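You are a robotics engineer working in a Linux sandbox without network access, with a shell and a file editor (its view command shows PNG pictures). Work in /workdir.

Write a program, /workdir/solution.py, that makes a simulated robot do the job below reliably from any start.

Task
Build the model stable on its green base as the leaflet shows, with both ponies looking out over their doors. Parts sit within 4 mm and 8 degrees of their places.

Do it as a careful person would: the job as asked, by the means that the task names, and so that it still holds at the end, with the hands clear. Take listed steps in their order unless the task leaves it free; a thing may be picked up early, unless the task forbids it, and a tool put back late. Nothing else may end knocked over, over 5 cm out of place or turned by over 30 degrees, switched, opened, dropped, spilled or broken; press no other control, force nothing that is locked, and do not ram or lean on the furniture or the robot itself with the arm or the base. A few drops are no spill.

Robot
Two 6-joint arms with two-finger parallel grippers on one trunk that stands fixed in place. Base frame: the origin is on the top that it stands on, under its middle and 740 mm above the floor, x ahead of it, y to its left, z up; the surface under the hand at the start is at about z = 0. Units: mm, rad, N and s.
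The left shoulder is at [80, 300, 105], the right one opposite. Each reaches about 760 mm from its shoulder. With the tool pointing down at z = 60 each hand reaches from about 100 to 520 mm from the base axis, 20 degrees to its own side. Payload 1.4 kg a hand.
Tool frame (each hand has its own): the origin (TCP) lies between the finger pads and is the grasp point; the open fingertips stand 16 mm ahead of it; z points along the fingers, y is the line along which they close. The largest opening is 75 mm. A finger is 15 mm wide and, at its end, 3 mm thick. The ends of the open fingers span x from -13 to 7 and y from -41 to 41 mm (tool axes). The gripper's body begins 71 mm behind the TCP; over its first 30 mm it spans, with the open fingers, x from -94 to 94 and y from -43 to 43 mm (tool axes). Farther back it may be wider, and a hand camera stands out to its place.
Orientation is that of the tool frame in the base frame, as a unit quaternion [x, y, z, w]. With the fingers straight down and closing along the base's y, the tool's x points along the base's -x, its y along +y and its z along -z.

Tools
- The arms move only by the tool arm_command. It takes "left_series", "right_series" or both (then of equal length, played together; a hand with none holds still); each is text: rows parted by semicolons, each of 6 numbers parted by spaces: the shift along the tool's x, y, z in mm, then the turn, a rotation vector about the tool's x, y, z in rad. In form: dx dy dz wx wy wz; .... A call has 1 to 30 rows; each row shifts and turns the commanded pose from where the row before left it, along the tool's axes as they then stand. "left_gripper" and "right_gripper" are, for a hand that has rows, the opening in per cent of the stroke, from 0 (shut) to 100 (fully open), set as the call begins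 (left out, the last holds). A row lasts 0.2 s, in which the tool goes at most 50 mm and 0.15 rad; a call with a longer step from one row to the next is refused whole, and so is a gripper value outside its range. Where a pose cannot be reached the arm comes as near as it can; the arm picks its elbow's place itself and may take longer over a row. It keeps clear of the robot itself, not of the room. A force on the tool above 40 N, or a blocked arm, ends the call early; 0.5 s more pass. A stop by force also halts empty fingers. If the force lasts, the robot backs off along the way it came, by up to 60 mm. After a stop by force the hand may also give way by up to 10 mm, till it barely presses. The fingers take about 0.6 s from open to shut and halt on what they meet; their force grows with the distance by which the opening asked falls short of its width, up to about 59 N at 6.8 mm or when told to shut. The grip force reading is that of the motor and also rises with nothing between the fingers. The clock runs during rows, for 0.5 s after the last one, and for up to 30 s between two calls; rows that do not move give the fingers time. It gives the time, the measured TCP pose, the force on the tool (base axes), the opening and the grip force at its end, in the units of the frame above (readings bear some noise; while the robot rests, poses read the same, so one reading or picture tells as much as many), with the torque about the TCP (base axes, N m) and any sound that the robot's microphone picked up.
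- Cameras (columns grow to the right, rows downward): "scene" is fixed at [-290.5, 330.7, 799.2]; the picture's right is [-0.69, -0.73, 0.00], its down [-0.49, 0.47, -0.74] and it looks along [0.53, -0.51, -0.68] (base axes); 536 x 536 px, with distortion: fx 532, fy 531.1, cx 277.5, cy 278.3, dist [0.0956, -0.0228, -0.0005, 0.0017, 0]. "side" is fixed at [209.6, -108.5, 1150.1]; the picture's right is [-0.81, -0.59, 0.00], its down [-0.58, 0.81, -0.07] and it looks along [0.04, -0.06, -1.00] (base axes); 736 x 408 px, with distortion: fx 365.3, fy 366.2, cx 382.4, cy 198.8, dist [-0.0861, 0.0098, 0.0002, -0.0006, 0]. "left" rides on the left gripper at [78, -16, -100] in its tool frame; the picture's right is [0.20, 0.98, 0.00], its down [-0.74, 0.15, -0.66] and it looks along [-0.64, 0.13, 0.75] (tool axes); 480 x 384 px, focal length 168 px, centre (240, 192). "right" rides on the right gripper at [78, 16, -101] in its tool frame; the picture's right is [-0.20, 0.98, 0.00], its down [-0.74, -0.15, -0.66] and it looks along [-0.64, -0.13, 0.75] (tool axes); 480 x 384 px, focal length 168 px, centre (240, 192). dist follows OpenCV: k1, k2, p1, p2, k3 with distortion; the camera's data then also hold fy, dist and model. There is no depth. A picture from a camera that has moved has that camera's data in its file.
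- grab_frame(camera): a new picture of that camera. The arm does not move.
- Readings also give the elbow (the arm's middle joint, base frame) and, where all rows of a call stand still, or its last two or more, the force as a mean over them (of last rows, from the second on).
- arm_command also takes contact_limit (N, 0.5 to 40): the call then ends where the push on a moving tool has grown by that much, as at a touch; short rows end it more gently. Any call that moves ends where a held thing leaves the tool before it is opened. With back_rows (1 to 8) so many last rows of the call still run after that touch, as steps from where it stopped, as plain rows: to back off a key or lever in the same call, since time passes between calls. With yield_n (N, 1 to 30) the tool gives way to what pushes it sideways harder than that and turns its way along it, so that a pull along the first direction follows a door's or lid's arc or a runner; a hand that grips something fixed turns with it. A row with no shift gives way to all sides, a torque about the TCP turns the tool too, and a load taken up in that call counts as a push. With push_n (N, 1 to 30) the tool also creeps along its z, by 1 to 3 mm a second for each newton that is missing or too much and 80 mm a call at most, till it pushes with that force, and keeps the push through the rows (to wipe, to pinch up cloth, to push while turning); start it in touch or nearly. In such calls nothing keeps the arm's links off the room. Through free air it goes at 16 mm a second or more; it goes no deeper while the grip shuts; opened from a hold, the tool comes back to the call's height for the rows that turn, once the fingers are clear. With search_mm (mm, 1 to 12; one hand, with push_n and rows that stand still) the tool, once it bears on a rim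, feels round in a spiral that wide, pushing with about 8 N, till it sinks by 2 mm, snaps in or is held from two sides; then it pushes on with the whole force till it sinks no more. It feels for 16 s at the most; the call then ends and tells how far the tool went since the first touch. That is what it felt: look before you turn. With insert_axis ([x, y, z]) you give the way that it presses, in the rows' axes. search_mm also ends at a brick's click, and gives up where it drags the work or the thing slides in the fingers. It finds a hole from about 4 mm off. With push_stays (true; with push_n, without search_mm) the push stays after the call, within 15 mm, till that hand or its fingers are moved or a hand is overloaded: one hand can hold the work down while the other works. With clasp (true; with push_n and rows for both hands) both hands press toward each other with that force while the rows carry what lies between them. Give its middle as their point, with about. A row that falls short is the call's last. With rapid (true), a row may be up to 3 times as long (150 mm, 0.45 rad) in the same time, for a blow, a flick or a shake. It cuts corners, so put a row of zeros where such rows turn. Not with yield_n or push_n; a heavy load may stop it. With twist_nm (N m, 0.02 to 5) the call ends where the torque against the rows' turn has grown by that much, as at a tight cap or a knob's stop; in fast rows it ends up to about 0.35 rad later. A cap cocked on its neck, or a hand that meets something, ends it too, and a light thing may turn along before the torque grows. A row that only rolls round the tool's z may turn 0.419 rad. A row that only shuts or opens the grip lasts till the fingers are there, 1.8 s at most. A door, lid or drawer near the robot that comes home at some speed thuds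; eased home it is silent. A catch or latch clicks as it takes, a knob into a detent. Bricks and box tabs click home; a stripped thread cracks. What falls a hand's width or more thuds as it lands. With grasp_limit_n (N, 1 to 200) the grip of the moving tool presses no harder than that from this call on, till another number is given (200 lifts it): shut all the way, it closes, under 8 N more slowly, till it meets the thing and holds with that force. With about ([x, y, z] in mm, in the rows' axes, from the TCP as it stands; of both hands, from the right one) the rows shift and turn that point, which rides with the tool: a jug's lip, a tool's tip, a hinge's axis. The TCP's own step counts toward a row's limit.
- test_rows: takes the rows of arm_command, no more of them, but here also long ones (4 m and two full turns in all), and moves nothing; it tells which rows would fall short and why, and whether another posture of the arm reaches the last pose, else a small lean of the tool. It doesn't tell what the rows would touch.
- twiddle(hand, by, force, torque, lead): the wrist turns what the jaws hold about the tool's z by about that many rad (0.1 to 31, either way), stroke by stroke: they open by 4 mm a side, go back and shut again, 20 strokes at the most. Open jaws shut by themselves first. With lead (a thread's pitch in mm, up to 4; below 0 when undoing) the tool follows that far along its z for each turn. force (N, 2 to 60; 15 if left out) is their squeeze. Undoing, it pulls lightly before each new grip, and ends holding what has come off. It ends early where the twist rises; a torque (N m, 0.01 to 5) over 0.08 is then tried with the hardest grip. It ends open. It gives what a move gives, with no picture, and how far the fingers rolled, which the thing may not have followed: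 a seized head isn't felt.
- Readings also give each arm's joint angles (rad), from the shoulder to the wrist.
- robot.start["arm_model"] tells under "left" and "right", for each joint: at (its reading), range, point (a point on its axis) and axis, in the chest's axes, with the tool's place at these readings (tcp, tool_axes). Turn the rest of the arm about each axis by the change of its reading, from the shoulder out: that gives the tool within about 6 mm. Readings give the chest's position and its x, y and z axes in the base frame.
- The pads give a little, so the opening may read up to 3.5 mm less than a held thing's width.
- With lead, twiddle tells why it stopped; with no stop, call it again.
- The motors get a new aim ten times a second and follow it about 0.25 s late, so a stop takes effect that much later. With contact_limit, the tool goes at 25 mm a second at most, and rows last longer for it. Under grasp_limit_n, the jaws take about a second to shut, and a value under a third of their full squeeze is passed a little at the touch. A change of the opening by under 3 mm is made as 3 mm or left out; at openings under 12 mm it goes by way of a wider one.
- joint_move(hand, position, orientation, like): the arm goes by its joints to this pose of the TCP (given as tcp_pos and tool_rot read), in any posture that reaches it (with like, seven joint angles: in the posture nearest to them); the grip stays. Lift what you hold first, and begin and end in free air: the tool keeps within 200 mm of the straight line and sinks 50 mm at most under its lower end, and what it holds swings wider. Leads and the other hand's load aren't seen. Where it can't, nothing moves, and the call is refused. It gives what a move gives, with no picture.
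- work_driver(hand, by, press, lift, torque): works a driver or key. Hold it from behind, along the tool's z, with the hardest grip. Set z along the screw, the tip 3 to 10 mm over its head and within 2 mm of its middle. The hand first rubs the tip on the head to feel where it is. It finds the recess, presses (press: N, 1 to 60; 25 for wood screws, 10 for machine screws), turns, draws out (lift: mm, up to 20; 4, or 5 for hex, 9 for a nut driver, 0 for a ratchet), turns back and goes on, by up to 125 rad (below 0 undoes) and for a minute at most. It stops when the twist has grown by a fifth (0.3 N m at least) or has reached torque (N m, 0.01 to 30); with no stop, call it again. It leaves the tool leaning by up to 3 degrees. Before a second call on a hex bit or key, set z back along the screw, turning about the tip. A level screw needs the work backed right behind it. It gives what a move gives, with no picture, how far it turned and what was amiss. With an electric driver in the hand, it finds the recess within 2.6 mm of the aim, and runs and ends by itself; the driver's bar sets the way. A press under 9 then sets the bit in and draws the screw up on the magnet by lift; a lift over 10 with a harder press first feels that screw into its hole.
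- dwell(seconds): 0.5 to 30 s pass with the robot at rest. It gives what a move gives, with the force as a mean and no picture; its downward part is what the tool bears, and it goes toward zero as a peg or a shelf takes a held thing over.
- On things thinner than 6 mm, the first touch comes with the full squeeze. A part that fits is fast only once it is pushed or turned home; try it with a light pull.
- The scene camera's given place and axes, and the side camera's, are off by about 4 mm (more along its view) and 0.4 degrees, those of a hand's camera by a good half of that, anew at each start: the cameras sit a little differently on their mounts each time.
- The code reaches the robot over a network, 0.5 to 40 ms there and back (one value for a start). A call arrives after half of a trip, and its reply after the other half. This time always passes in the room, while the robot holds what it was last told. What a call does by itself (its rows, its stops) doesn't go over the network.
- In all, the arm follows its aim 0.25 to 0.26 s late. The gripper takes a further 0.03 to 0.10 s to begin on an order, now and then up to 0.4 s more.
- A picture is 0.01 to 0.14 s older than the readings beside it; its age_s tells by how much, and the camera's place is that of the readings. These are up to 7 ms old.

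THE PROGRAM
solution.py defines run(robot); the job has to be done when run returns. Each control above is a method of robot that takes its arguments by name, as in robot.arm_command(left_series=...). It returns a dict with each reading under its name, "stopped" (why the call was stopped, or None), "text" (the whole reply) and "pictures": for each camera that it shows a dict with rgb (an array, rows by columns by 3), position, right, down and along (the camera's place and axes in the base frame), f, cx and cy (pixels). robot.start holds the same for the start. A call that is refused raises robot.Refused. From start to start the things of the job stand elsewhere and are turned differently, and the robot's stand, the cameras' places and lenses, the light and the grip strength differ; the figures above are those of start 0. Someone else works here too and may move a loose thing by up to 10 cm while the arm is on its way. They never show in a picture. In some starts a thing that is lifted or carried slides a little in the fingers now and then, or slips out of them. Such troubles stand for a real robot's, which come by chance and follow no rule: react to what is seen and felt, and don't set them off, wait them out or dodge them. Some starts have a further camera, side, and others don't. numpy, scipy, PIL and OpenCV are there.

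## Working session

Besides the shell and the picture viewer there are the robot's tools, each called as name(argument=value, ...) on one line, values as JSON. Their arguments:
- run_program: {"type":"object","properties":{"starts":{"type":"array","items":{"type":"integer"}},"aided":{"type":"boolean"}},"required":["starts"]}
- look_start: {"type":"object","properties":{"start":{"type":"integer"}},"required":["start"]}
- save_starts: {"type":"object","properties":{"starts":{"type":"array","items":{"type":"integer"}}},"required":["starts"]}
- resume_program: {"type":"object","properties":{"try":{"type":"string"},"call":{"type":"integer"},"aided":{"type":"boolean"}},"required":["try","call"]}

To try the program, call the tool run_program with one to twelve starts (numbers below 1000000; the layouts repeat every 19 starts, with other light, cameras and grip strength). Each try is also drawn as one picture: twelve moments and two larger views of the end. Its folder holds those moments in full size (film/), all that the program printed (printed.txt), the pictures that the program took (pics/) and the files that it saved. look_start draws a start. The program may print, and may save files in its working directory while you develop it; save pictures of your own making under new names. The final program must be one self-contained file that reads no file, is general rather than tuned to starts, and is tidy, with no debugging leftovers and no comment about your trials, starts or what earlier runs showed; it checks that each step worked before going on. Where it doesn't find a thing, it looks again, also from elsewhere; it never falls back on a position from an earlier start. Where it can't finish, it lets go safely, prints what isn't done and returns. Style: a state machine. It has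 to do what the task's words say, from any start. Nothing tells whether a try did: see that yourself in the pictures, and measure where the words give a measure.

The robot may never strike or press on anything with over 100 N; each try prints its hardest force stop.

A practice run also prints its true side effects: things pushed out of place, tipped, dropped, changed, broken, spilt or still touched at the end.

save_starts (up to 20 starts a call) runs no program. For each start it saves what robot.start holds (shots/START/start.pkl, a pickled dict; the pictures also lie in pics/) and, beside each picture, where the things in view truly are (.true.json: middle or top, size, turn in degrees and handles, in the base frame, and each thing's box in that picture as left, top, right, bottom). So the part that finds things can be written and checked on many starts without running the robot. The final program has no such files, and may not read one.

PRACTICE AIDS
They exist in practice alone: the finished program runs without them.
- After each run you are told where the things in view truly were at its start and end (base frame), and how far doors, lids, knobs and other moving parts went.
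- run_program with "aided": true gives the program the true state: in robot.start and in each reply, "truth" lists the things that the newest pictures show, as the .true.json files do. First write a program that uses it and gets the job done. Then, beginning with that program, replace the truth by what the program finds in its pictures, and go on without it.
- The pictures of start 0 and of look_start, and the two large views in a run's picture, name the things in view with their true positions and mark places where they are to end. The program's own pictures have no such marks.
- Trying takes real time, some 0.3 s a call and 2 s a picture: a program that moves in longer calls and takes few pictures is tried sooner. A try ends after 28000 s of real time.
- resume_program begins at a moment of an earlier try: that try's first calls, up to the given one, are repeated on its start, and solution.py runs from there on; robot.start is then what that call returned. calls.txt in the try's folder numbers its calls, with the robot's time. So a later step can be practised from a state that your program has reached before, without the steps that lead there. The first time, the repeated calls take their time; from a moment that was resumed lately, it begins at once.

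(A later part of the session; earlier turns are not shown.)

View /workdir/tmp/m1.png

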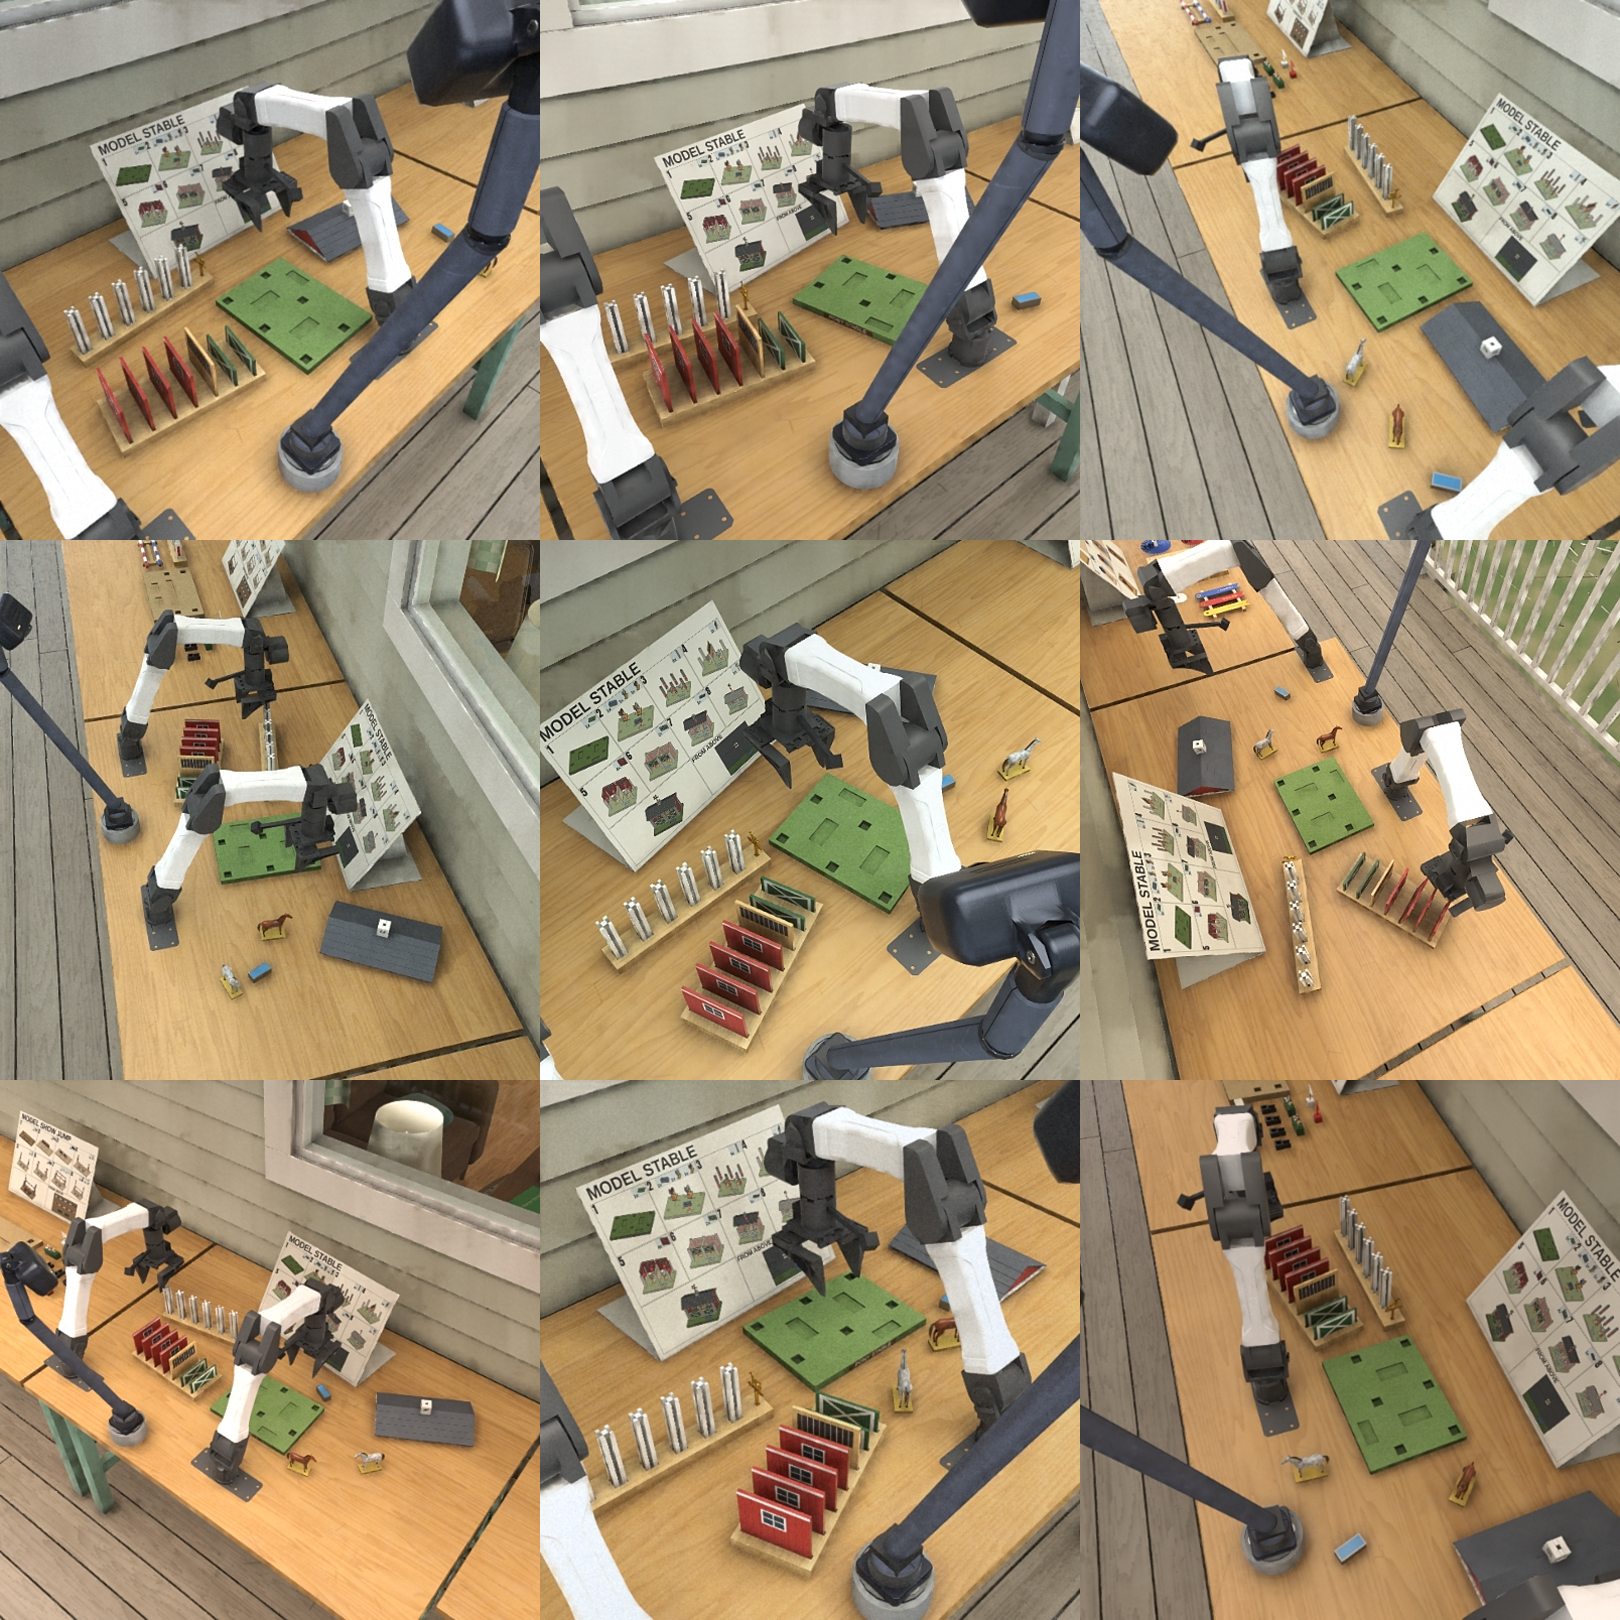

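View /workdir/tmp/m2.png

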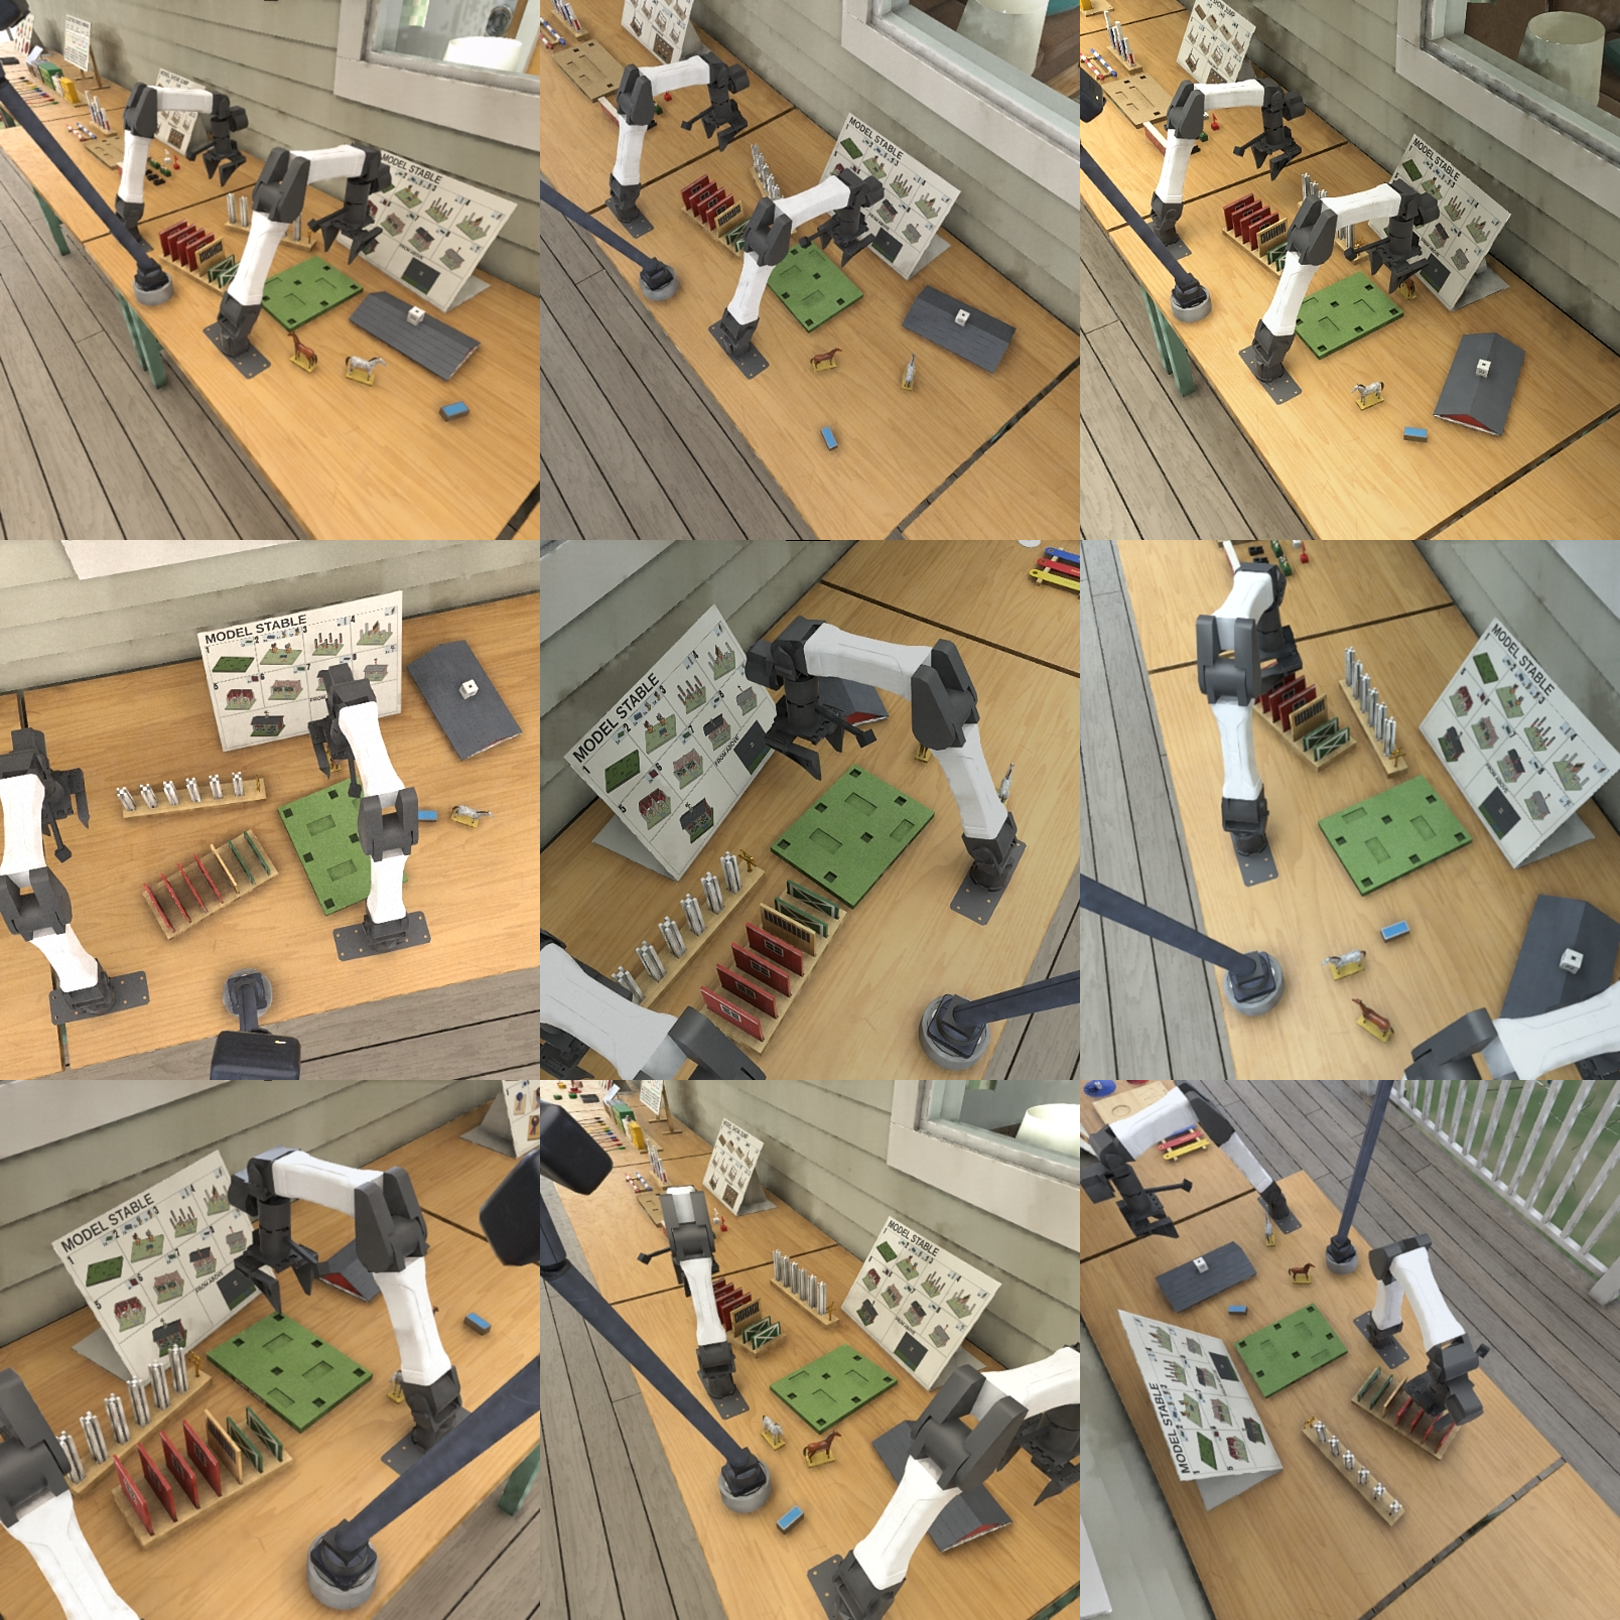

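```bash
cd /workdir; python3 -c "
import cv2
a=cv2.imread('shots/4/pics/000_scene.png')[50:340,0:260]
b=cv2.imread('shots/7/pics/000_scene.png')[20:310,20:280]
import numpy as np
cv2.imwrite('tmp/m.png',cv2.resize(np.hstack([a,b]),None,fx=3.5,fy=3.5,interpolation=cv2.INTER_CUBIC))"
```

```text
(no output)
```

View /workdir/tmp/m.png

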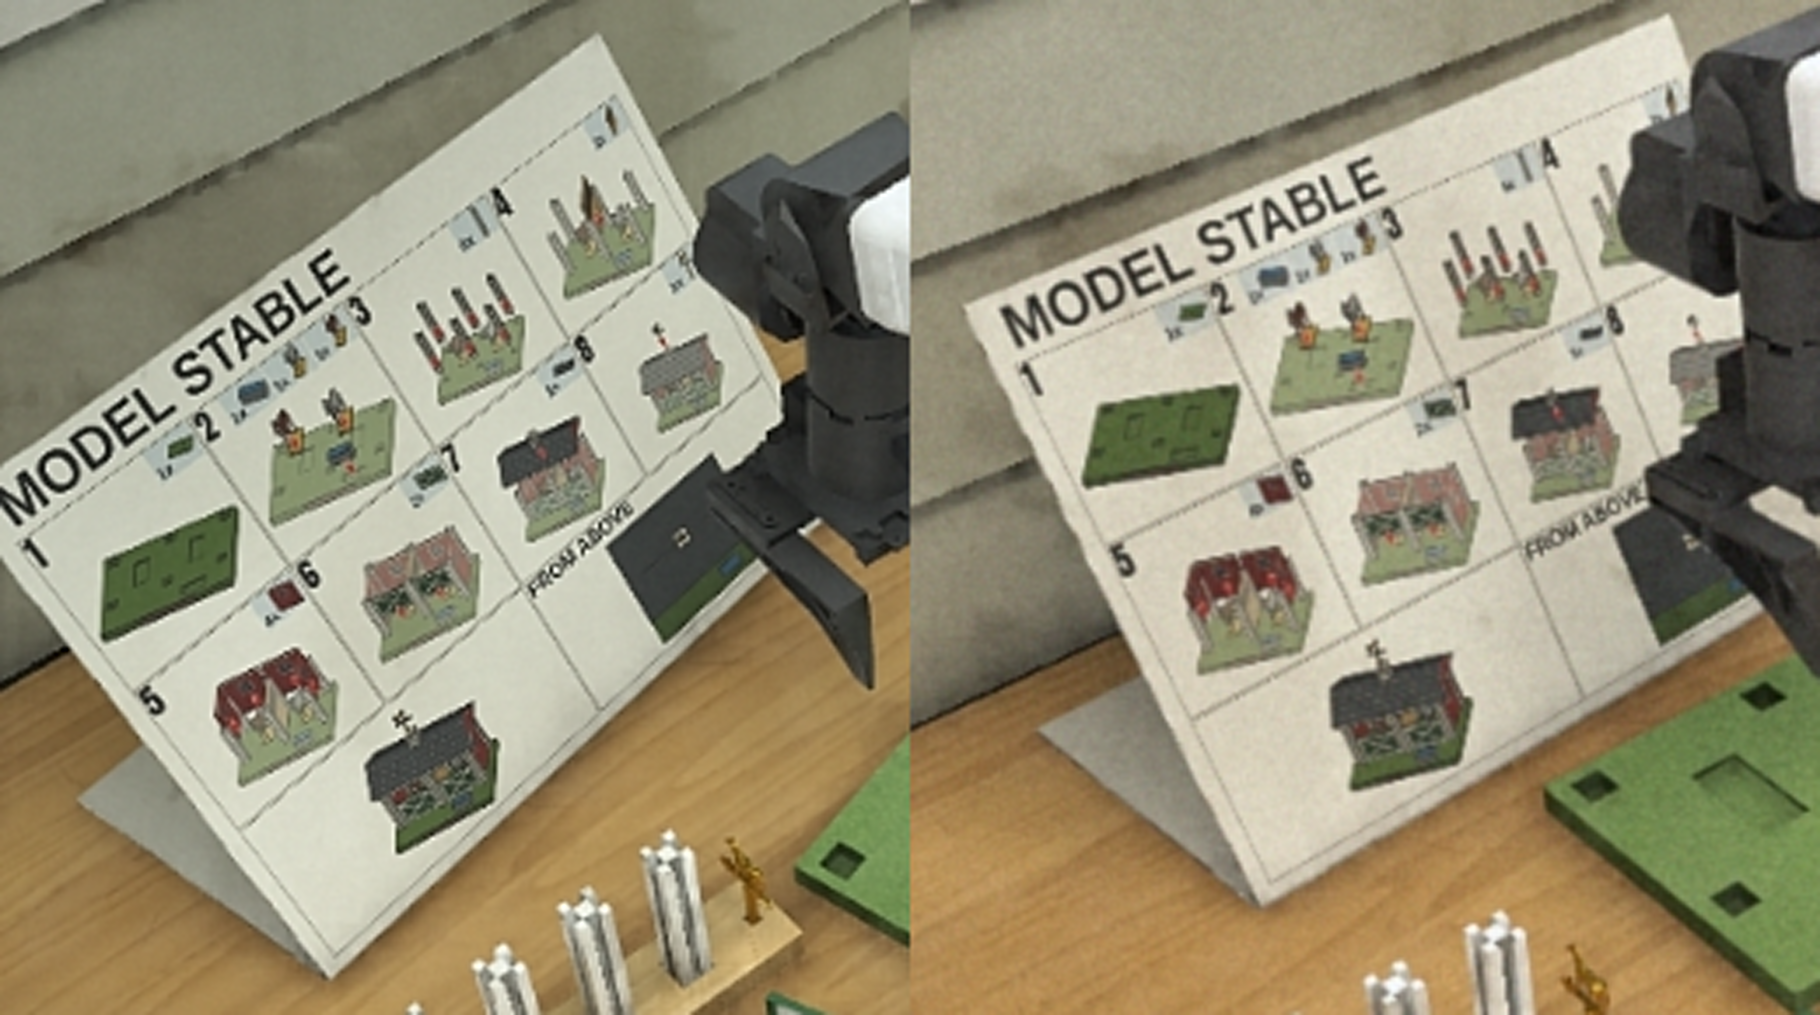

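```bash
cd /workdir; cat > solution.py <<'E'
import os, time, pickle, numpy as np
def run(robot):
    print(os.getcwd(), os.listdir('.'), os.cpu_count())
    print([a for a in dir(robot) if not a.startswith('_')])
    print(robot.start.keys())
    print(robot.start.get('truth'))
    def show(r):
        print(r['text']); print(list(r.keys()), list(r.get('pictures',{}).keys())); print('--')
    t=time.time()
    r=robot.arm_command(right_series="0 0 -40 0 0 0;0 0 -40 0 0 0"); show(r); print(time.time()-t)
    t=time.time()
    r=robot.arm_command(right_series="0 0 0 0 0 0;0 0 0 0 0 0"); show(r); print(time.time()-t)
    for k in range(4):
        r=robot.arm_command(right_series="0 0 0 0 0 0"); print(r['time'],r['right_tcp_pos'],r['right_tool_rot'])
    for k in range(10):
        r=robot.arm_command(right_series="0 1 0 0 0 0"); print(r['time'],r['right_tcp_pos'],r['right_tool_rot'],r['right_wrist_force'])
    for k in range(10):
        r=robot.arm_command(right_series="0 -1 0 0 0 0"); print(r['time'],r['right_tcp_pos'],r['right_tool_rot'],r['right_wrist_force'])
    for k in range(10):
        r=robot.arm_command(right_series="0 0 1 0 0 0"); print(r['time'],r['right_tcp_pos'],r['right_tool_rot'],r['right_wrist_force'])
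    for k in range(10):
        r=robot.arm_command(right_series="0 0 -1 0 0 0"); print(r['time'],r['right_tcp_pos'],r['right_tool_rot'],r['right_wrist_force'])
    t=time.time()
    r=robot.grab_frame(camera='right'); show(r); print(time.time()-t)
    print(r.get('truth'))
    t=time.time()
    r=robot.test_rows(right_series="0 600 0 0 0 0"); print(r); print(time.time()-t)
    r=robot.dwell(seconds=1); show(r)
    r=robot.joint_move(hand='right',position=[300,-300,250],orientation=[0,1,0,0]); show(r)
    r=robot.grab_frame(camera='right')
    print(r.get('truth'))
    r=robot.grab_frame(camera='scene')
    print(r.get('truth'))
E
```

```text
(no output)
```

run_program(starts=[0], aided=true)

```text
start 0: the program crashed; ended at 36 s after 50 calls; force stops 0; side effects: none; picture: runs/002_start0/film.png
truly, at the start (base frame, mm): stable base middle [253.0, -212.0, 8.0], turned 2.0 degrees; grooved post middle [440.0, 147.0, 64.0], turned -87.0 degrees; grooved post middle [443.0, 100.0, 64.0], turned -87.0 degrees; grooved post middle [446.0, 52.0, 64.0], turned -87.0 degrees; grooved post middle [448.0, 4.0, 64.0], turned -87.0 degrees; grooved post middle [451.0, -44.0, 64.0], turned -87.0 degrees; grooved post middle [454.0, -92.0, 64.0], turned -87.0 degrees; red wall middle [263.0, 182.0, 55.0], turned -9.0 degrees; red wall middle [257.0, 143.0, 55.0], turned -9.0 degrees; red wall middle [250.0, 105.0, 55.0], turned -9.0 degrees; red wall middle [244.0, 66.0, 55.0], turned -9.0 degrees; stall divider middle [238.0, 28.0, 55.0], turned -9.0 degrees; green half door middle [231.0, -11.0, 33.0], turned -9.0 degrees; green half door middle [225.0, -49.0, 33.0], turned -9.0 degrees; brown pony middle [75.0, -598.0, 39.0], turned 6.0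 degrees; grey pony middle [120.0, -403.0, 39.0], turned 29.0 degrees
truly, at the end (base frame, mm): stable base middle [253.0, -212.0, 8.0], turned 2.0 degrees; grooved post middle [440.0, 147.0, 64.0], turned -87.0 degrees; grooved post middle [443.0, 100.0, 64.0], turned -87.0 degrees; grooved post middle [446.0, 52.0, 64.0], turned -87.0 degrees; grooved post middle [448.0, 4.0, 64.0], turned -87.0 degrees; grooved post middle [451.0, -44.0, 64.0], turned -87.0 degrees; grooved post middle [454.0, -92.0, 64.0], turned -87.0 degrees; red wall middle [263.0, 182.0, 55.0], turned -9.0 degrees; red wall middle [257.0, 143.0, 55.0], turned -9.0 degrees; red wall middle [250.0, 105.0, 55.0], turned -9.0 degrees; red wall middle [244.0, 66.0, 55.0], turned -9.0 degrees; stall divider middle [238.0, 28.0, 55.0], turned -9.0 degrees; green half door middle [231.0, -11.0, 33.0], turned -9.0 degrees; green half door middle [225.0, -49.0, 33.0], turned -9.0 degrees; brown pony middle [75.0, -598.0, 39.0], turned 6.0 degrees; grey pony middle [120.0, -403.0, 39.0], turned 29.0 degrees
], 'size': [101.0, 5.0, 100.0], 'yaw': -9.0, 'tilt': 0, 'foot_top_z': [5.0, 105.0]}, {'name': 'green half door', 'centre': [231.0, -11.0, 33.0], 'size': [101.0, 5.0, 56.0], 'yaw': -9.0, 'tilt': 0, 'foot_top_z': [5.0, 61.0]}, {'name': 'green half door', 'centre': [225.0, -49.0, 33.0], 'size': [101.0, 5.0, 56.0], 'yaw': -9.0, 'tilt': 0, 'foot_top_z': [5.0, 61.0]}, {'name': 'brown pony', 'centre': [75.0, -598.0, 39.0], 'size': [84.0, 28.0, 79.0], 'yaw': 6.0, 'tilt': 0, 'foot_top_z': [0.0, 79.0]}, {'name': 'grey pony', 'centre': [120.0, -403.0, 39.0], 'size': [84.0, 28.0, 79.0], 'yaw': 29.0, 'tilt': 0, 'foot_top_z': [0.0, 79.0]}], 'pictures': {}}
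0.20002961158752441
time: 35.5
left_tcp_pos: [398.6, 294.4, 125.4]
left_tool_rot: [-0.002, 1.0, -0.006, -0.002]
left_wrist_force: [-0.3, 0.7, 0.0]
left_mean force: [0.14, 0.02, -0.04]
left_ft_torque: [-0.01, -0.02, -0.01]
left_opening: 75.0
left_gripper_force: 0.0
left_joint angles: [0.009, 0.44, 0.0, 1.285, 1.421, 1.559, 0.012]
left_elbow: [191.9, 299.0, 344.0]
right_tcp_pos: [397.5, -294.1, 150.8]
right_tool_rot: [0.001, 1.0, 0.006, -0.003]
right_wrist_force: [-2.1, 0.1, -1.6]
right_mean force: [-2.03, 0.21, -0.99]
right_ft_torque: [0.0, 0.01, 0.01]
right_opening: 75.0
right_gripper_force: 0.1
right_joint angles: [0.01, 0.452, 0.0, 1.166, 1.527, 1.559, 0.012]
right_elbow: [195.0, -299.1, 343.0]
chest position: [-0.1, -0.1, 105.0]
chest axes: [[1.0, 0.0, 0.0], [0.0, 1.0, 0.0], [0.0, 0.0, 1.0]]
['stopped', 'text', 'time', 'left_tcp_pos', 'left_tool_rot', 'left_wrist_force', 'left_mean force', 'left_ft_torque', 'left_opening', 'left_gripper_force', 'left_joint angles', 'left_elbow', 'right_tcp_pos', 'right_tool_rot', 'right_wrist_force', 'right_mean force', 'right_ft_torque', 'right_opening', 'right_gripper_force', 'right_joint angles', 'right_elbow', 'chest position', 'chest axes', 'truth', 'pictures'] []
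--
Traceback (most recent call last):
  File "solution.py", line 29, in run
    r=robot.joint_move(hand='right',position=[300,-300,250],orientation=[0,1,0,0]); show(r)
Refused: it found no way there; nothing moved
```

```bash
cd /workdir; ls -R runs | head -40; cut -c1-260 runs/002_start0/printed.txt | grep -v '^left_\|^chest'; head -20 runs/002_start0/calls.txt
```

```text
runs:
002_start0

runs/002_start0:
calls.txt
film
film.png
pics
printed.txt
solution.py

runs/002_start0/film:
00_0s.png
01_5s.png
02_5s.png
03_10s.png
04_16s.png
05_16s.png
06_21s.png
07_21s.png
08_26s.png
09_31s.png
10_31s.png
11_36s.png

runs/002_start0/pics:
000_left.json
000_left.png
000_right.json
000_right.png
000_scene.json
000_scene.png
000_side.json
000_side.png
053_right.json
053_right.png
/workdir/runs/002_start0 ['.link', 'solution.py', 'printed.txt', 'pics'] 2
['Refused', 'start']
dict_keys(['stopped', 'text', 'time', 'left_tcp_pos', 'left_tool_rot', 'left_wrist_force', 'left_ft_torque', 'left_opening', 'left_gripper_force', 'left_joint angles', 'left_elbow', 'right_tcp_pos', 'right_tool_rot', 'right_wrist_force', 'right_ft_torque', 'ri
[{'name': 'stable base', 'centre': [253.0, -212.0, 8.0], 'size': [260.0, 194.0, 16.0], 'yaw': 2.0, 'tilt': 0, 'foot_top_z': [0.0, 16.0]}, {'name': 'grooved post', 'centre': [440.0, 147.0, 64.0], 'size': [18.0, 18.0, 117.0], 'yaw': -87.0, 'tilt': 0, 'foot_top_z
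time: 0.8
right_tcp_pos: [396.5, -294.6, 150.7]
right_tool_rot: [-0.001, 1.0, 0.006, -0.003]
right_wrist_force: [-1.8, -0.5, -0.7]
right_ft_torque: [0.0, -0.03, 0.06]
right_opening: 75.0
right_gripper_force: 0.1
right_joint angles: [0.009, 0.449, 0.0, 1.173, 1.527, 1.559, 0.007]
right_elbow: [193.9, -299.0, 342.8]
right hand out of reach, approached as far as the arm can: row 1 (row 1: joint 4 at its end (1 is at the shoulder); short by 14.0 mm and 0.0 rad)
right joints allow a turn about the tool's z of: [2.094, -2.094]
['stopped', 'text', 'time', 'left_tcp_pos', 'left_tool_rot', 'left_wrist_force', 'left_ft_torque', 'left_opening', 'left_gripper_force', 'left_joint angles', 'left_elbow', 'right_tcp_pos', 'right_tool_rot', 'right_wrist_force', 'right_ft_torque', 'right_openin
--
1.1527509689331055
time: 1.7
right_tcp_pos: [396.9, -295.0, 150.7]
right_tool_rot: [-0.001, 1.0, 0.006, -0.003]
right_wrist_force: [-1.8, 0.8, -0.1]
right_mean force: [-1.84, 0.06, -0.82]
right_ft_torque: [-0.02, -0.05, 0.0]
right_opening: 75.0
right_gripper_force: 0.0
right_joint angles: [0.007, 0.449, 0.0, 1.171, 1.525, 1.559, 0.007]
right_elbow: [193.9, -299.0, 342.8]
right joints allow a turn about the tool's z of: [2.094, -2.094]
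['stopped', 'text', 'time', 'left_tcp_pos', 'left_tool_rot', 'left_wrist_force', 'left_mean force', 'left_ft_torque', 'left_opening', 'left_gripper_force', 'left_joint angles', 'left_elbow', 'right_tcp_pos', 'right_tool_rot', 'right_wrist_force', 'right_mean f
--
1.027456521987915
2.4 [396.9, -295.1, 150.7] [-0.001, 1.0, 0.006, -0.003]
3.2 [396.9, -295.1, 150.7] [-0.001, 1.0, 0.006, -0.003]
3.9 [397.0, -295.1, 150.7] [-0.001, 1.0, 0.006, -0.003]
4.6 [397.0, -295.1, 150.7] [-0.001, 1.0, 0.006, -0.003]
5.3 [396.9, -294.8, 150.7] [-0.001, 1.0, 0.006, -0.003] [-2.3, -0.5, -2.2]
6.1 [397.2, -293.8, 150.7] [-0.003, 1.0, 0.006, -0.003] [-2.0, -0.6, -1.1]
6.8 [397.3, -293.4, 150.7] [-0.003, 1.0, 0.006, -0.002] [-1.3, -0.1, -0.9]
7.5 [397.3, -293.4, 150.7] [-0.003, 1.0, 0.006, -0.002] [-1.1, 0.1, -0.3]
8.3 [397.1, -292.1, 150.8] [-0.003, 1.0, 0.006, -0.003] [-2.3, -0.3, -1.1]
9.0 [397.3, -291.5, 151.0] [-0.003, 1.0, 0.006, -0.002] [-1.7, 0.1, -1.0]
9.8 [397.3, -290.7, 150.9] [-0.003, 1.0, 0.006, -0.002] [-2.8, -0.4, -0.6]
10.5 [397.3, -289.4, 150.8] [-0.003, 1.0, 0.006, -0.002] [-2.3, -0.5, -1.0]
11.2 [397.2, -288.5, 150.8] [-0.003, 1.0, 0.006, -0.002] [-2.8, -0.7, -1.2]
11.9 [397.4, -287.4, 151.0] [-0.003, 1.0, 0.006, -0.002] [-2.4, 0.2, -1.6]
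12.7 [397.4, -287.4, 151.0] [-0.003, 1.0, 0.006, -0.002] [-2.6, 0.1, -0.7]
13.4 [397.4, -287.8, 151.0] [-0.003, 1.0, 0.006, -0.002] [-1.9, 0.1, -0.9]
14.2 [397.6, -288.5, 151.0] [-0.002, 1.0, 0.006, -0.002] [-0.9, -0.7, -0.1]
14.9 [397.4, -289.2, 151.1] [-0.001, 1.0, 0.006, -0.002] [-1.2, 0.8, -1.1]
15.6 [397.4, -289.1, 151.1] [-0.001, 1.0, 0.006, -0.002] [-2.3, -0.4, -0.5]
16.4 [397.4, -289.5, 151.1] [-0.001, 1.0, 0.006, -0.002] [-2.7, -0.3, -1.1]
17.1 [397.4, -289.6, 151.1] [0.0, 1.0, 0.006, -0.002] [-1.9, 0.6, -1.0]
17.8 [397.7, -291.5, 151.2] [0.001, 1.0, 0.006, -0.002] [-1.6, -0.6, -2.0]
18.6 [397.7, -291.5, 151.2] [0.001, 1.0, 0.006, -0.002] [-2.8, 0.4, -1.7]
19.3 [397.5, -292.9, 151.1] [0.001, 1.0, 0.006, -0.002] [-1.4, 0.4, -0.4]
20.0 [397.8, -293.0, 151.1] [0.001, 1.0, 0.006, -0.001] [-1.0, 0.8, 0.0]
20.8 [397.9, -293.0, 151.0] [0.002, 1.0, 0.006, -0.001] [-1.4, 0.6, -0.4]
21.5 [398.2, -292.9, 151.1] [0.002, 1.0, 0.006, -0.001] [-0.2, 0.4, 0.0]
22.2 [398.0, -292.9, 151.1] [0.002, 1.0, 0.006, -0.001] [-1.1, 0.3, 0.3]
22.9 [397.3, -293.4, 149.9] [0.002, 1.0, 0.006, -0.003] [-0.3, 0.5, 1.1]
23.7 [395.4, -293.2, 147.4] [0.002, 1.0, 0.006, -0.008] [0.2, 0.8, 0.2]
24.4 [395.3, -293.4, 146.1] [0.002, 1.0, 0.006, -0.009] [1.3, 0.9, 0.7]
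25.1 [395.8, -293.3, 145.6] [0.002, 1.0, 0.006, -0.008] [0.4, 0.2, 0.6]
25.9 [395.9, -293.4, 144.0] [0.002, 1.0, 0.006, -0.008] [2.7, 0.4, 1.9]
26.6 [396.4, -293.3, 144.1] [0.002, 1.0, 0.006, -0.007] [0.9, -0.4, 0.1]
27.3 [396.2, -293.6, 143.9] [0.001, 1.0, 0.006, -0.007] [0.2, -0.1, 1.3]
28.1 [396.1, -293.7, 143.9] [0.001, 1.0, 0.006, -0.008] [-1.5, -0.2, 0.0]
28.8 [396.1, -293.6, 144.1] [0.001, 1.0, 0.006, -0.008] [-1.1, -0.2, -1.1]
29.5 [396.1, -293.7, 144.2] [0.001, 1.0, 0.006, -0.008] [-0.9, 0.8, -0.5]
30.3 [395.9, -293.8, 144.6] [0.001, 1.0, 0.006, -0.008] [-1.2, -0.4, -1.2]
31.0 [396.1, -293.8, 144.4] [0.001, 1.0, 0.006, -0.007] [-1.0, 0.1, 0.0]
31.7 [396.7, -293.8, 146.3] [0.001, 1.0, 0.006, -0.005] [-1.1, 0.0, -1.9]
32.5 [397.2, -293.8, 147.7] [0.001, 1.0, 0.006, -0.004] [-2.7, 0.1, -0.5]
33.2 [397.2, -293.8, 149.2] [0.001, 1.0, 0.006, -0.003] [-3.0, -0.3, -1.8]
33.9 [397.5, -294.1, 150.7] [0.001, 1.0, 0.006, -0.003] [-1.7, -0.5, -1.7]
taken
['stopped', 'text', 'taken', 'truth', 'pictures'] ['right']
--
0.6644084453582764
[{'name': 'stable base', 'centre': [253.0, -212.0, 8.0], 'size': [260.0, 194.0, 16.0], 'yaw': 2.0, 'tilt': 0, 'foot_top_z': [0.0, 16.0]}, {'name': 'grooved post', 'centre': [440.0, 147.0, 64.0], 'size': [18.0, 18.0, 117.0], 'yaw': -87.0, 'tilt': 0, 'foot_top_z
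{'stopped': None, 'text': 'right hand would fall short: row 1 (row 1: joint 4 at its end (1 is at the shoulder); short by 540.0 mm and 0.0 rad; no clear posture reaches the last pose from here)', 'right hand would fall short': 'row 1 (row 1: joint 4 at its end
0.20002961158752441
time: 35.5
right_tcp_pos: [397.5, -294.1, 150.8]
right_tool_rot: [0.001, 1.0, 0.006, -0.003]
right_wrist_force: [-2.1, 0.1, -1.6]
right_mean force: [-2.03, 0.21, -0.99]
right_ft_torque: [0.0, 0.01, 0.01]
right_opening: 75.0
right_gripper_force: 0.1
right_joint angles: [0.01, 0.452, 0.0, 1.166, 1.527, 1.559, 0.012]
right_elbow: [195.0, -299.1, 343.0]
['stopped', 'text', 'time', 'left_tcp_pos', 'left_tool_rot', 'left_wrist_force', 'left_mean force', 'left_ft_torque', 'left_opening', 'left_gripper_force', 'left_joint angles', 'left_elbow', 'right_tcp_pos', 'right_tool_rot', 'right_wrist_force', 'right_mean f
--
Traceback (most recent call last):
  File "solution.py", line 29, in run
    r=robot.joint_move(hand='right',position=[300,-300,250],orientation=[0,1,0,0]); show(r)
Refused: it found no way there; nothing moved
1 0.8 s arm_command
2 1.7 s arm_command
3 2.4 s arm_command
4 3.2 s arm_command
5 3.9 s arm_command
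6 4.6 s arm_command
7 5.3 s arm_command
8 6.1 s arm_command
9 6.8 s arm_command
10 7.5 s arm_command
11 8.3 s arm_command
12 9.0 s arm_command
13 9.8 s arm_command
14 10.5 s arm_command
15 11.2 s arm_command
16 11.9 s arm_command
17 12.7 s arm_command
18 13.4 s arm_command
19 14.2 s arm_command
20 14.9 s arm_command
```

```bash
cd /workdir; mkdir -p dev; cat > tmp/k0.py <<'E'
import pickle, numpy as np
from scipy.spatial.transform import Rotation as Rt
np.set_printoptions(precision=3,suppress=True,linewidth=150)
for s in (0,1,5):
  d=pickle.load(open(f'shots/{s}/start.pkl','rb'))
  print(d['chest position'],d['chest axes'])
  for h in('left','right'):
    m=d['arm_model'][h]
    P=np.array(m['point']);A=np.array(m['axis']);q=np.array(m['at']);tcp=np.array(m['tcp']);R=np.array(m['tool_axes'])
    goal=np.array([0,0,0,0,0,np.pi/2,0])
    for j in range(7):
        if j==2: continue
        r=Rt.from_rotvec(A[j]/np.linalg.norm(A[j])*(goal[j]-q[j])).as_matrix()
        p=P[j].copy()
        P[j:]=(P[j:]-p)@r.T+p; A[j:]=A[j:]@r.T; tcp=r@(tcp-p)+p; R=R@r.T
    print(s,h,d[h+'_tcp_pos'],m['tcp'])
    if s==0: print(np.hstack([P,A]));print(R)
    print(tcp)
    pic=d['pictures'][h]
    Rq=Rt.from_quat(d[h+'_tool_rot']).as_matrix()
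    print('cam',Rq.T@(pic['position']-d[h+'_tcp_pos']),Rq.T@pic['right'],Rq.T@pic['down'],Rq.T@pic['along'],pic['f'],pic['cx'],pic['cy'],pic['rgb'].shape, [k for k in pic])
for s in range(19):
  if s==15: continue
  d=pickle.load(open(f'shots/{s}/start.pkl','rb'))
  print(s,d['left_tcp_pos'],d['right_tcp_pos'],d['pictures']['left']['f'],d['pictures']['right']['f'],d['chest position'])
E
python3 tmp/k0.py
```

```text
[-0.1, -0.1, 105.0] [[1.0, 0.0, 0.0], [0.0, 1.0, 0.0], [0.0, 0.0, 1.0]]
0 left [398.4, 294.7, 125.4] [398.6, 294.6, 20.3]
[[ 60.    300.    -40.9     0.      0.     -1.   ]
 [ 80.001 299.975   0.     -0.      1.     -0.   ]
 [ 80.001 299.975   0.      0.      0.      0.   ]
 [ 79.988 299.953 264.065  -0.      1.     -0.   ]
 [ 19.996 299.938 509.055  -0.      1.     -0.   ]
 [-19.454 299.977 583.07   -1.     -0.     -0.   ]
 [ 19.978 299.94  618.359   0.      0.     -1.   ]]
[[ 1.  0.  0.]
 [ 0.  1.  0.]
 [-0. -0.  1.]]
[ 64.049 299.984 749.382]
cam [  76.867  -16.401 -100.249] [ 0.204  0.979 -0.001] [-0.738  0.153 -0.657] [-0.643  0.135  0.754] 167.6 240.0 192.0 (384, 480, 3) ['position', 'right', 'down', 'along', 'f', 'cx', 'cy', 'age_s', 'rgb']
0 right [397.0, -295.0, 123.8] [397.1, -295.0, 18.7]
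[[  60.    -300.     -40.9      0.       0.       1.   ]
 [  80.001 -299.964    0.       0.       1.       0.   ]
 [  80.001 -299.964    0.       0.       0.       0.   ]
 [  79.996 -299.996  264.084    0.       1.      -0.   ]
 [  20.028 -299.957  509.046    0.       1.      -0.   ]
 [ -19.467 -299.971  583.121    1.      -0.      -0.   ]
 [  20.071 -300.054  618.362    0.      -0.       1.   ]]
[[ 1.  0. -0.]
 [-0.  1.  0.]
 [ 0. -0.  1.]]
[  64.06  -299.985  749.398]
cam [  78.091   15.57  -100.585] [-0.202  0.979 -0.   ] [-0.739 -0.153 -0.656] [-0.643 -0.133  0.755] 167.6 240.0 192.0 (384, 480, 3) ['position', 'right', 'down', 'along', 'f', 'cx', 'cy', 'age_s', 'rgb']
[0.0, 0.1, 105.2] [[1.0, 0.0, 0.0], [0.0, 1.0, 0.0], [0.0, 0.0, 1.0]]
1 left [398.9, 295.0, 126.2] [398.9, 294.8, 21.1]
[ 63.889 299.99  749.342]
cam [  77.405  -15.008 -100.492] [ 0.202  0.979 -0.   ] [-0.738  0.152 -0.658] [-0.644  0.133  0.753] 167.6 240.0 192.0 (384, 480, 3) ['position', 'right', 'down', 'along', 'f', 'cx', 'cy', 'age_s', 'rgb']
1 right [398.7, -295.1, 120.8] [398.5, -295.3, 15.7]
[  64.017 -300.057  749.387]
cam [  77.722   15.552 -100.644] [-0.203  0.979 -0.   ] [-0.739 -0.154 -0.657] [-0.643 -0.133  0.754] 167.6 240.0 192.0 (384, 480, 3) ['position', 'right', 'down', 'along', 'f', 'cx', 'cy', 'age_s', 'rgb']
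[0.0, 0.0, 105.0] [[1.0, 0.0, 0.0], [0.0, 1.0, 0.0], [0.0, 0.0, 1.0]]
5 left [85.9, 637.5, 116.3] [85.9, 637.6, 11.4]
[ 63.944 300.023 749.328]
cam [  79.667  -15.985 -100.518] [0.201 0.98  0.001] [-0.738  0.152 -0.657] [-0.644  0.132  0.754] 167.6 240.0 192.0 (384, 480, 3) ['position', 'right', 'down', 'along', 'f', 'cx', 'cy', 'age_s', 'rgb']
5 right [398.3, -295.2, 120.9] [398.2, -295.2, 15.8]
[  63.928 -299.955  749.288]
cam [  78.435   17.013 -100.666] [-0.204  0.979 -0.001] [-0.738 -0.155 -0.656] [-0.643 -0.134  0.754] 167.6 240.0 192.0 (384, 480, 3) ['position', 'right', 'down', 'along', 'f', 'cx', 'cy', 'age_s', 'rgb']
0 [398.4, 294.7, 125.4] [397.0, -295.0, 123.8] 167.6 167.6 [-0.1, -0.1, 105.0]
1 [398.9, 295.0, 126.2] [398.7, -295.1, 120.8] 167.6 167.6 [0.0, 0.1, 105.2]
2 [86.3, 641.7, 117.3] [398.1, -296.2, 121.3] 167.6 167.6 [-0.0, -0.0, 105.0]
3 [396.9, 294.4, 115.9] [398.9, -294.1, 120.9] 167.6 167.6 [-0.0, 0.1, 104.9]
4 [399.3, 294.2, 117.1] [394.6, -294.5, 123.4] 167.6 167.6 [0.0, 0.0, 105.0]
5 [85.9, 637.5, 116.3] [398.3, -295.2, 120.9] 167.6 167.6 [0.0, 0.0, 105.0]
6 [396.9, 293.9, 115.8] [398.2, -295.5, 120.8] 167.6 167.6 [-0.0, -0.1, 105.1]
7 [397.4, 294.2, 110.3] [399.8, -294.6, 119.8] 167.6 167.6 [-0.2, -0.1, 105.1]
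8 [90.6, 648.1, 120.4] [399.7, -295.1, 120.5] 167.6 167.6 [-0.2, -0.1, 105.0]
9 [394.0, 294.7, 119.6] [399.0, -295.1, 120.6] 167.6 167.6 [0.0, -0.1, 105.0]
10 [398.0, 295.0, 115.9] [397.0, -294.8, 121.1] 167.6 167.6 [0.0, 0.0, 105.1]
11 [393.8, 294.5, 116.0] [397.6, -294.5, 120.7] 167.6 167.6 [-0.0, -0.3, 105.0]
12 [397.1, 294.2, 115.8] [398.9, -294.8, 120.8] 167.6 167.6 [-0.0, 0.2, 105.1]
13 [393.3, 294.5, 119.0] [399.3, -295.5, 119.4] 167.6 167.6 [0.0, -0.2, 105.0]
14 [185.8, 629.6, 123.3] [398.5, -294.7, 121.0] 167.6 167.6 [0.0, -0.2, 105.0]
16 [398.7, 295.0, 115.5] [398.8, -295.4, 120.6] 167.6 167.6 [0.1, 0.1, 105.1]
17 [86.6, 646.4, 119.9] [397.3, -295.1, 120.5] 167.6 167.6 [-0.0, -0.1, 105.2]
18 [67.5, 571.3, 125.2] [395.9, -295.2, 127.6] 167.6 167.6 [0.0, 0.0, 105.1]
```

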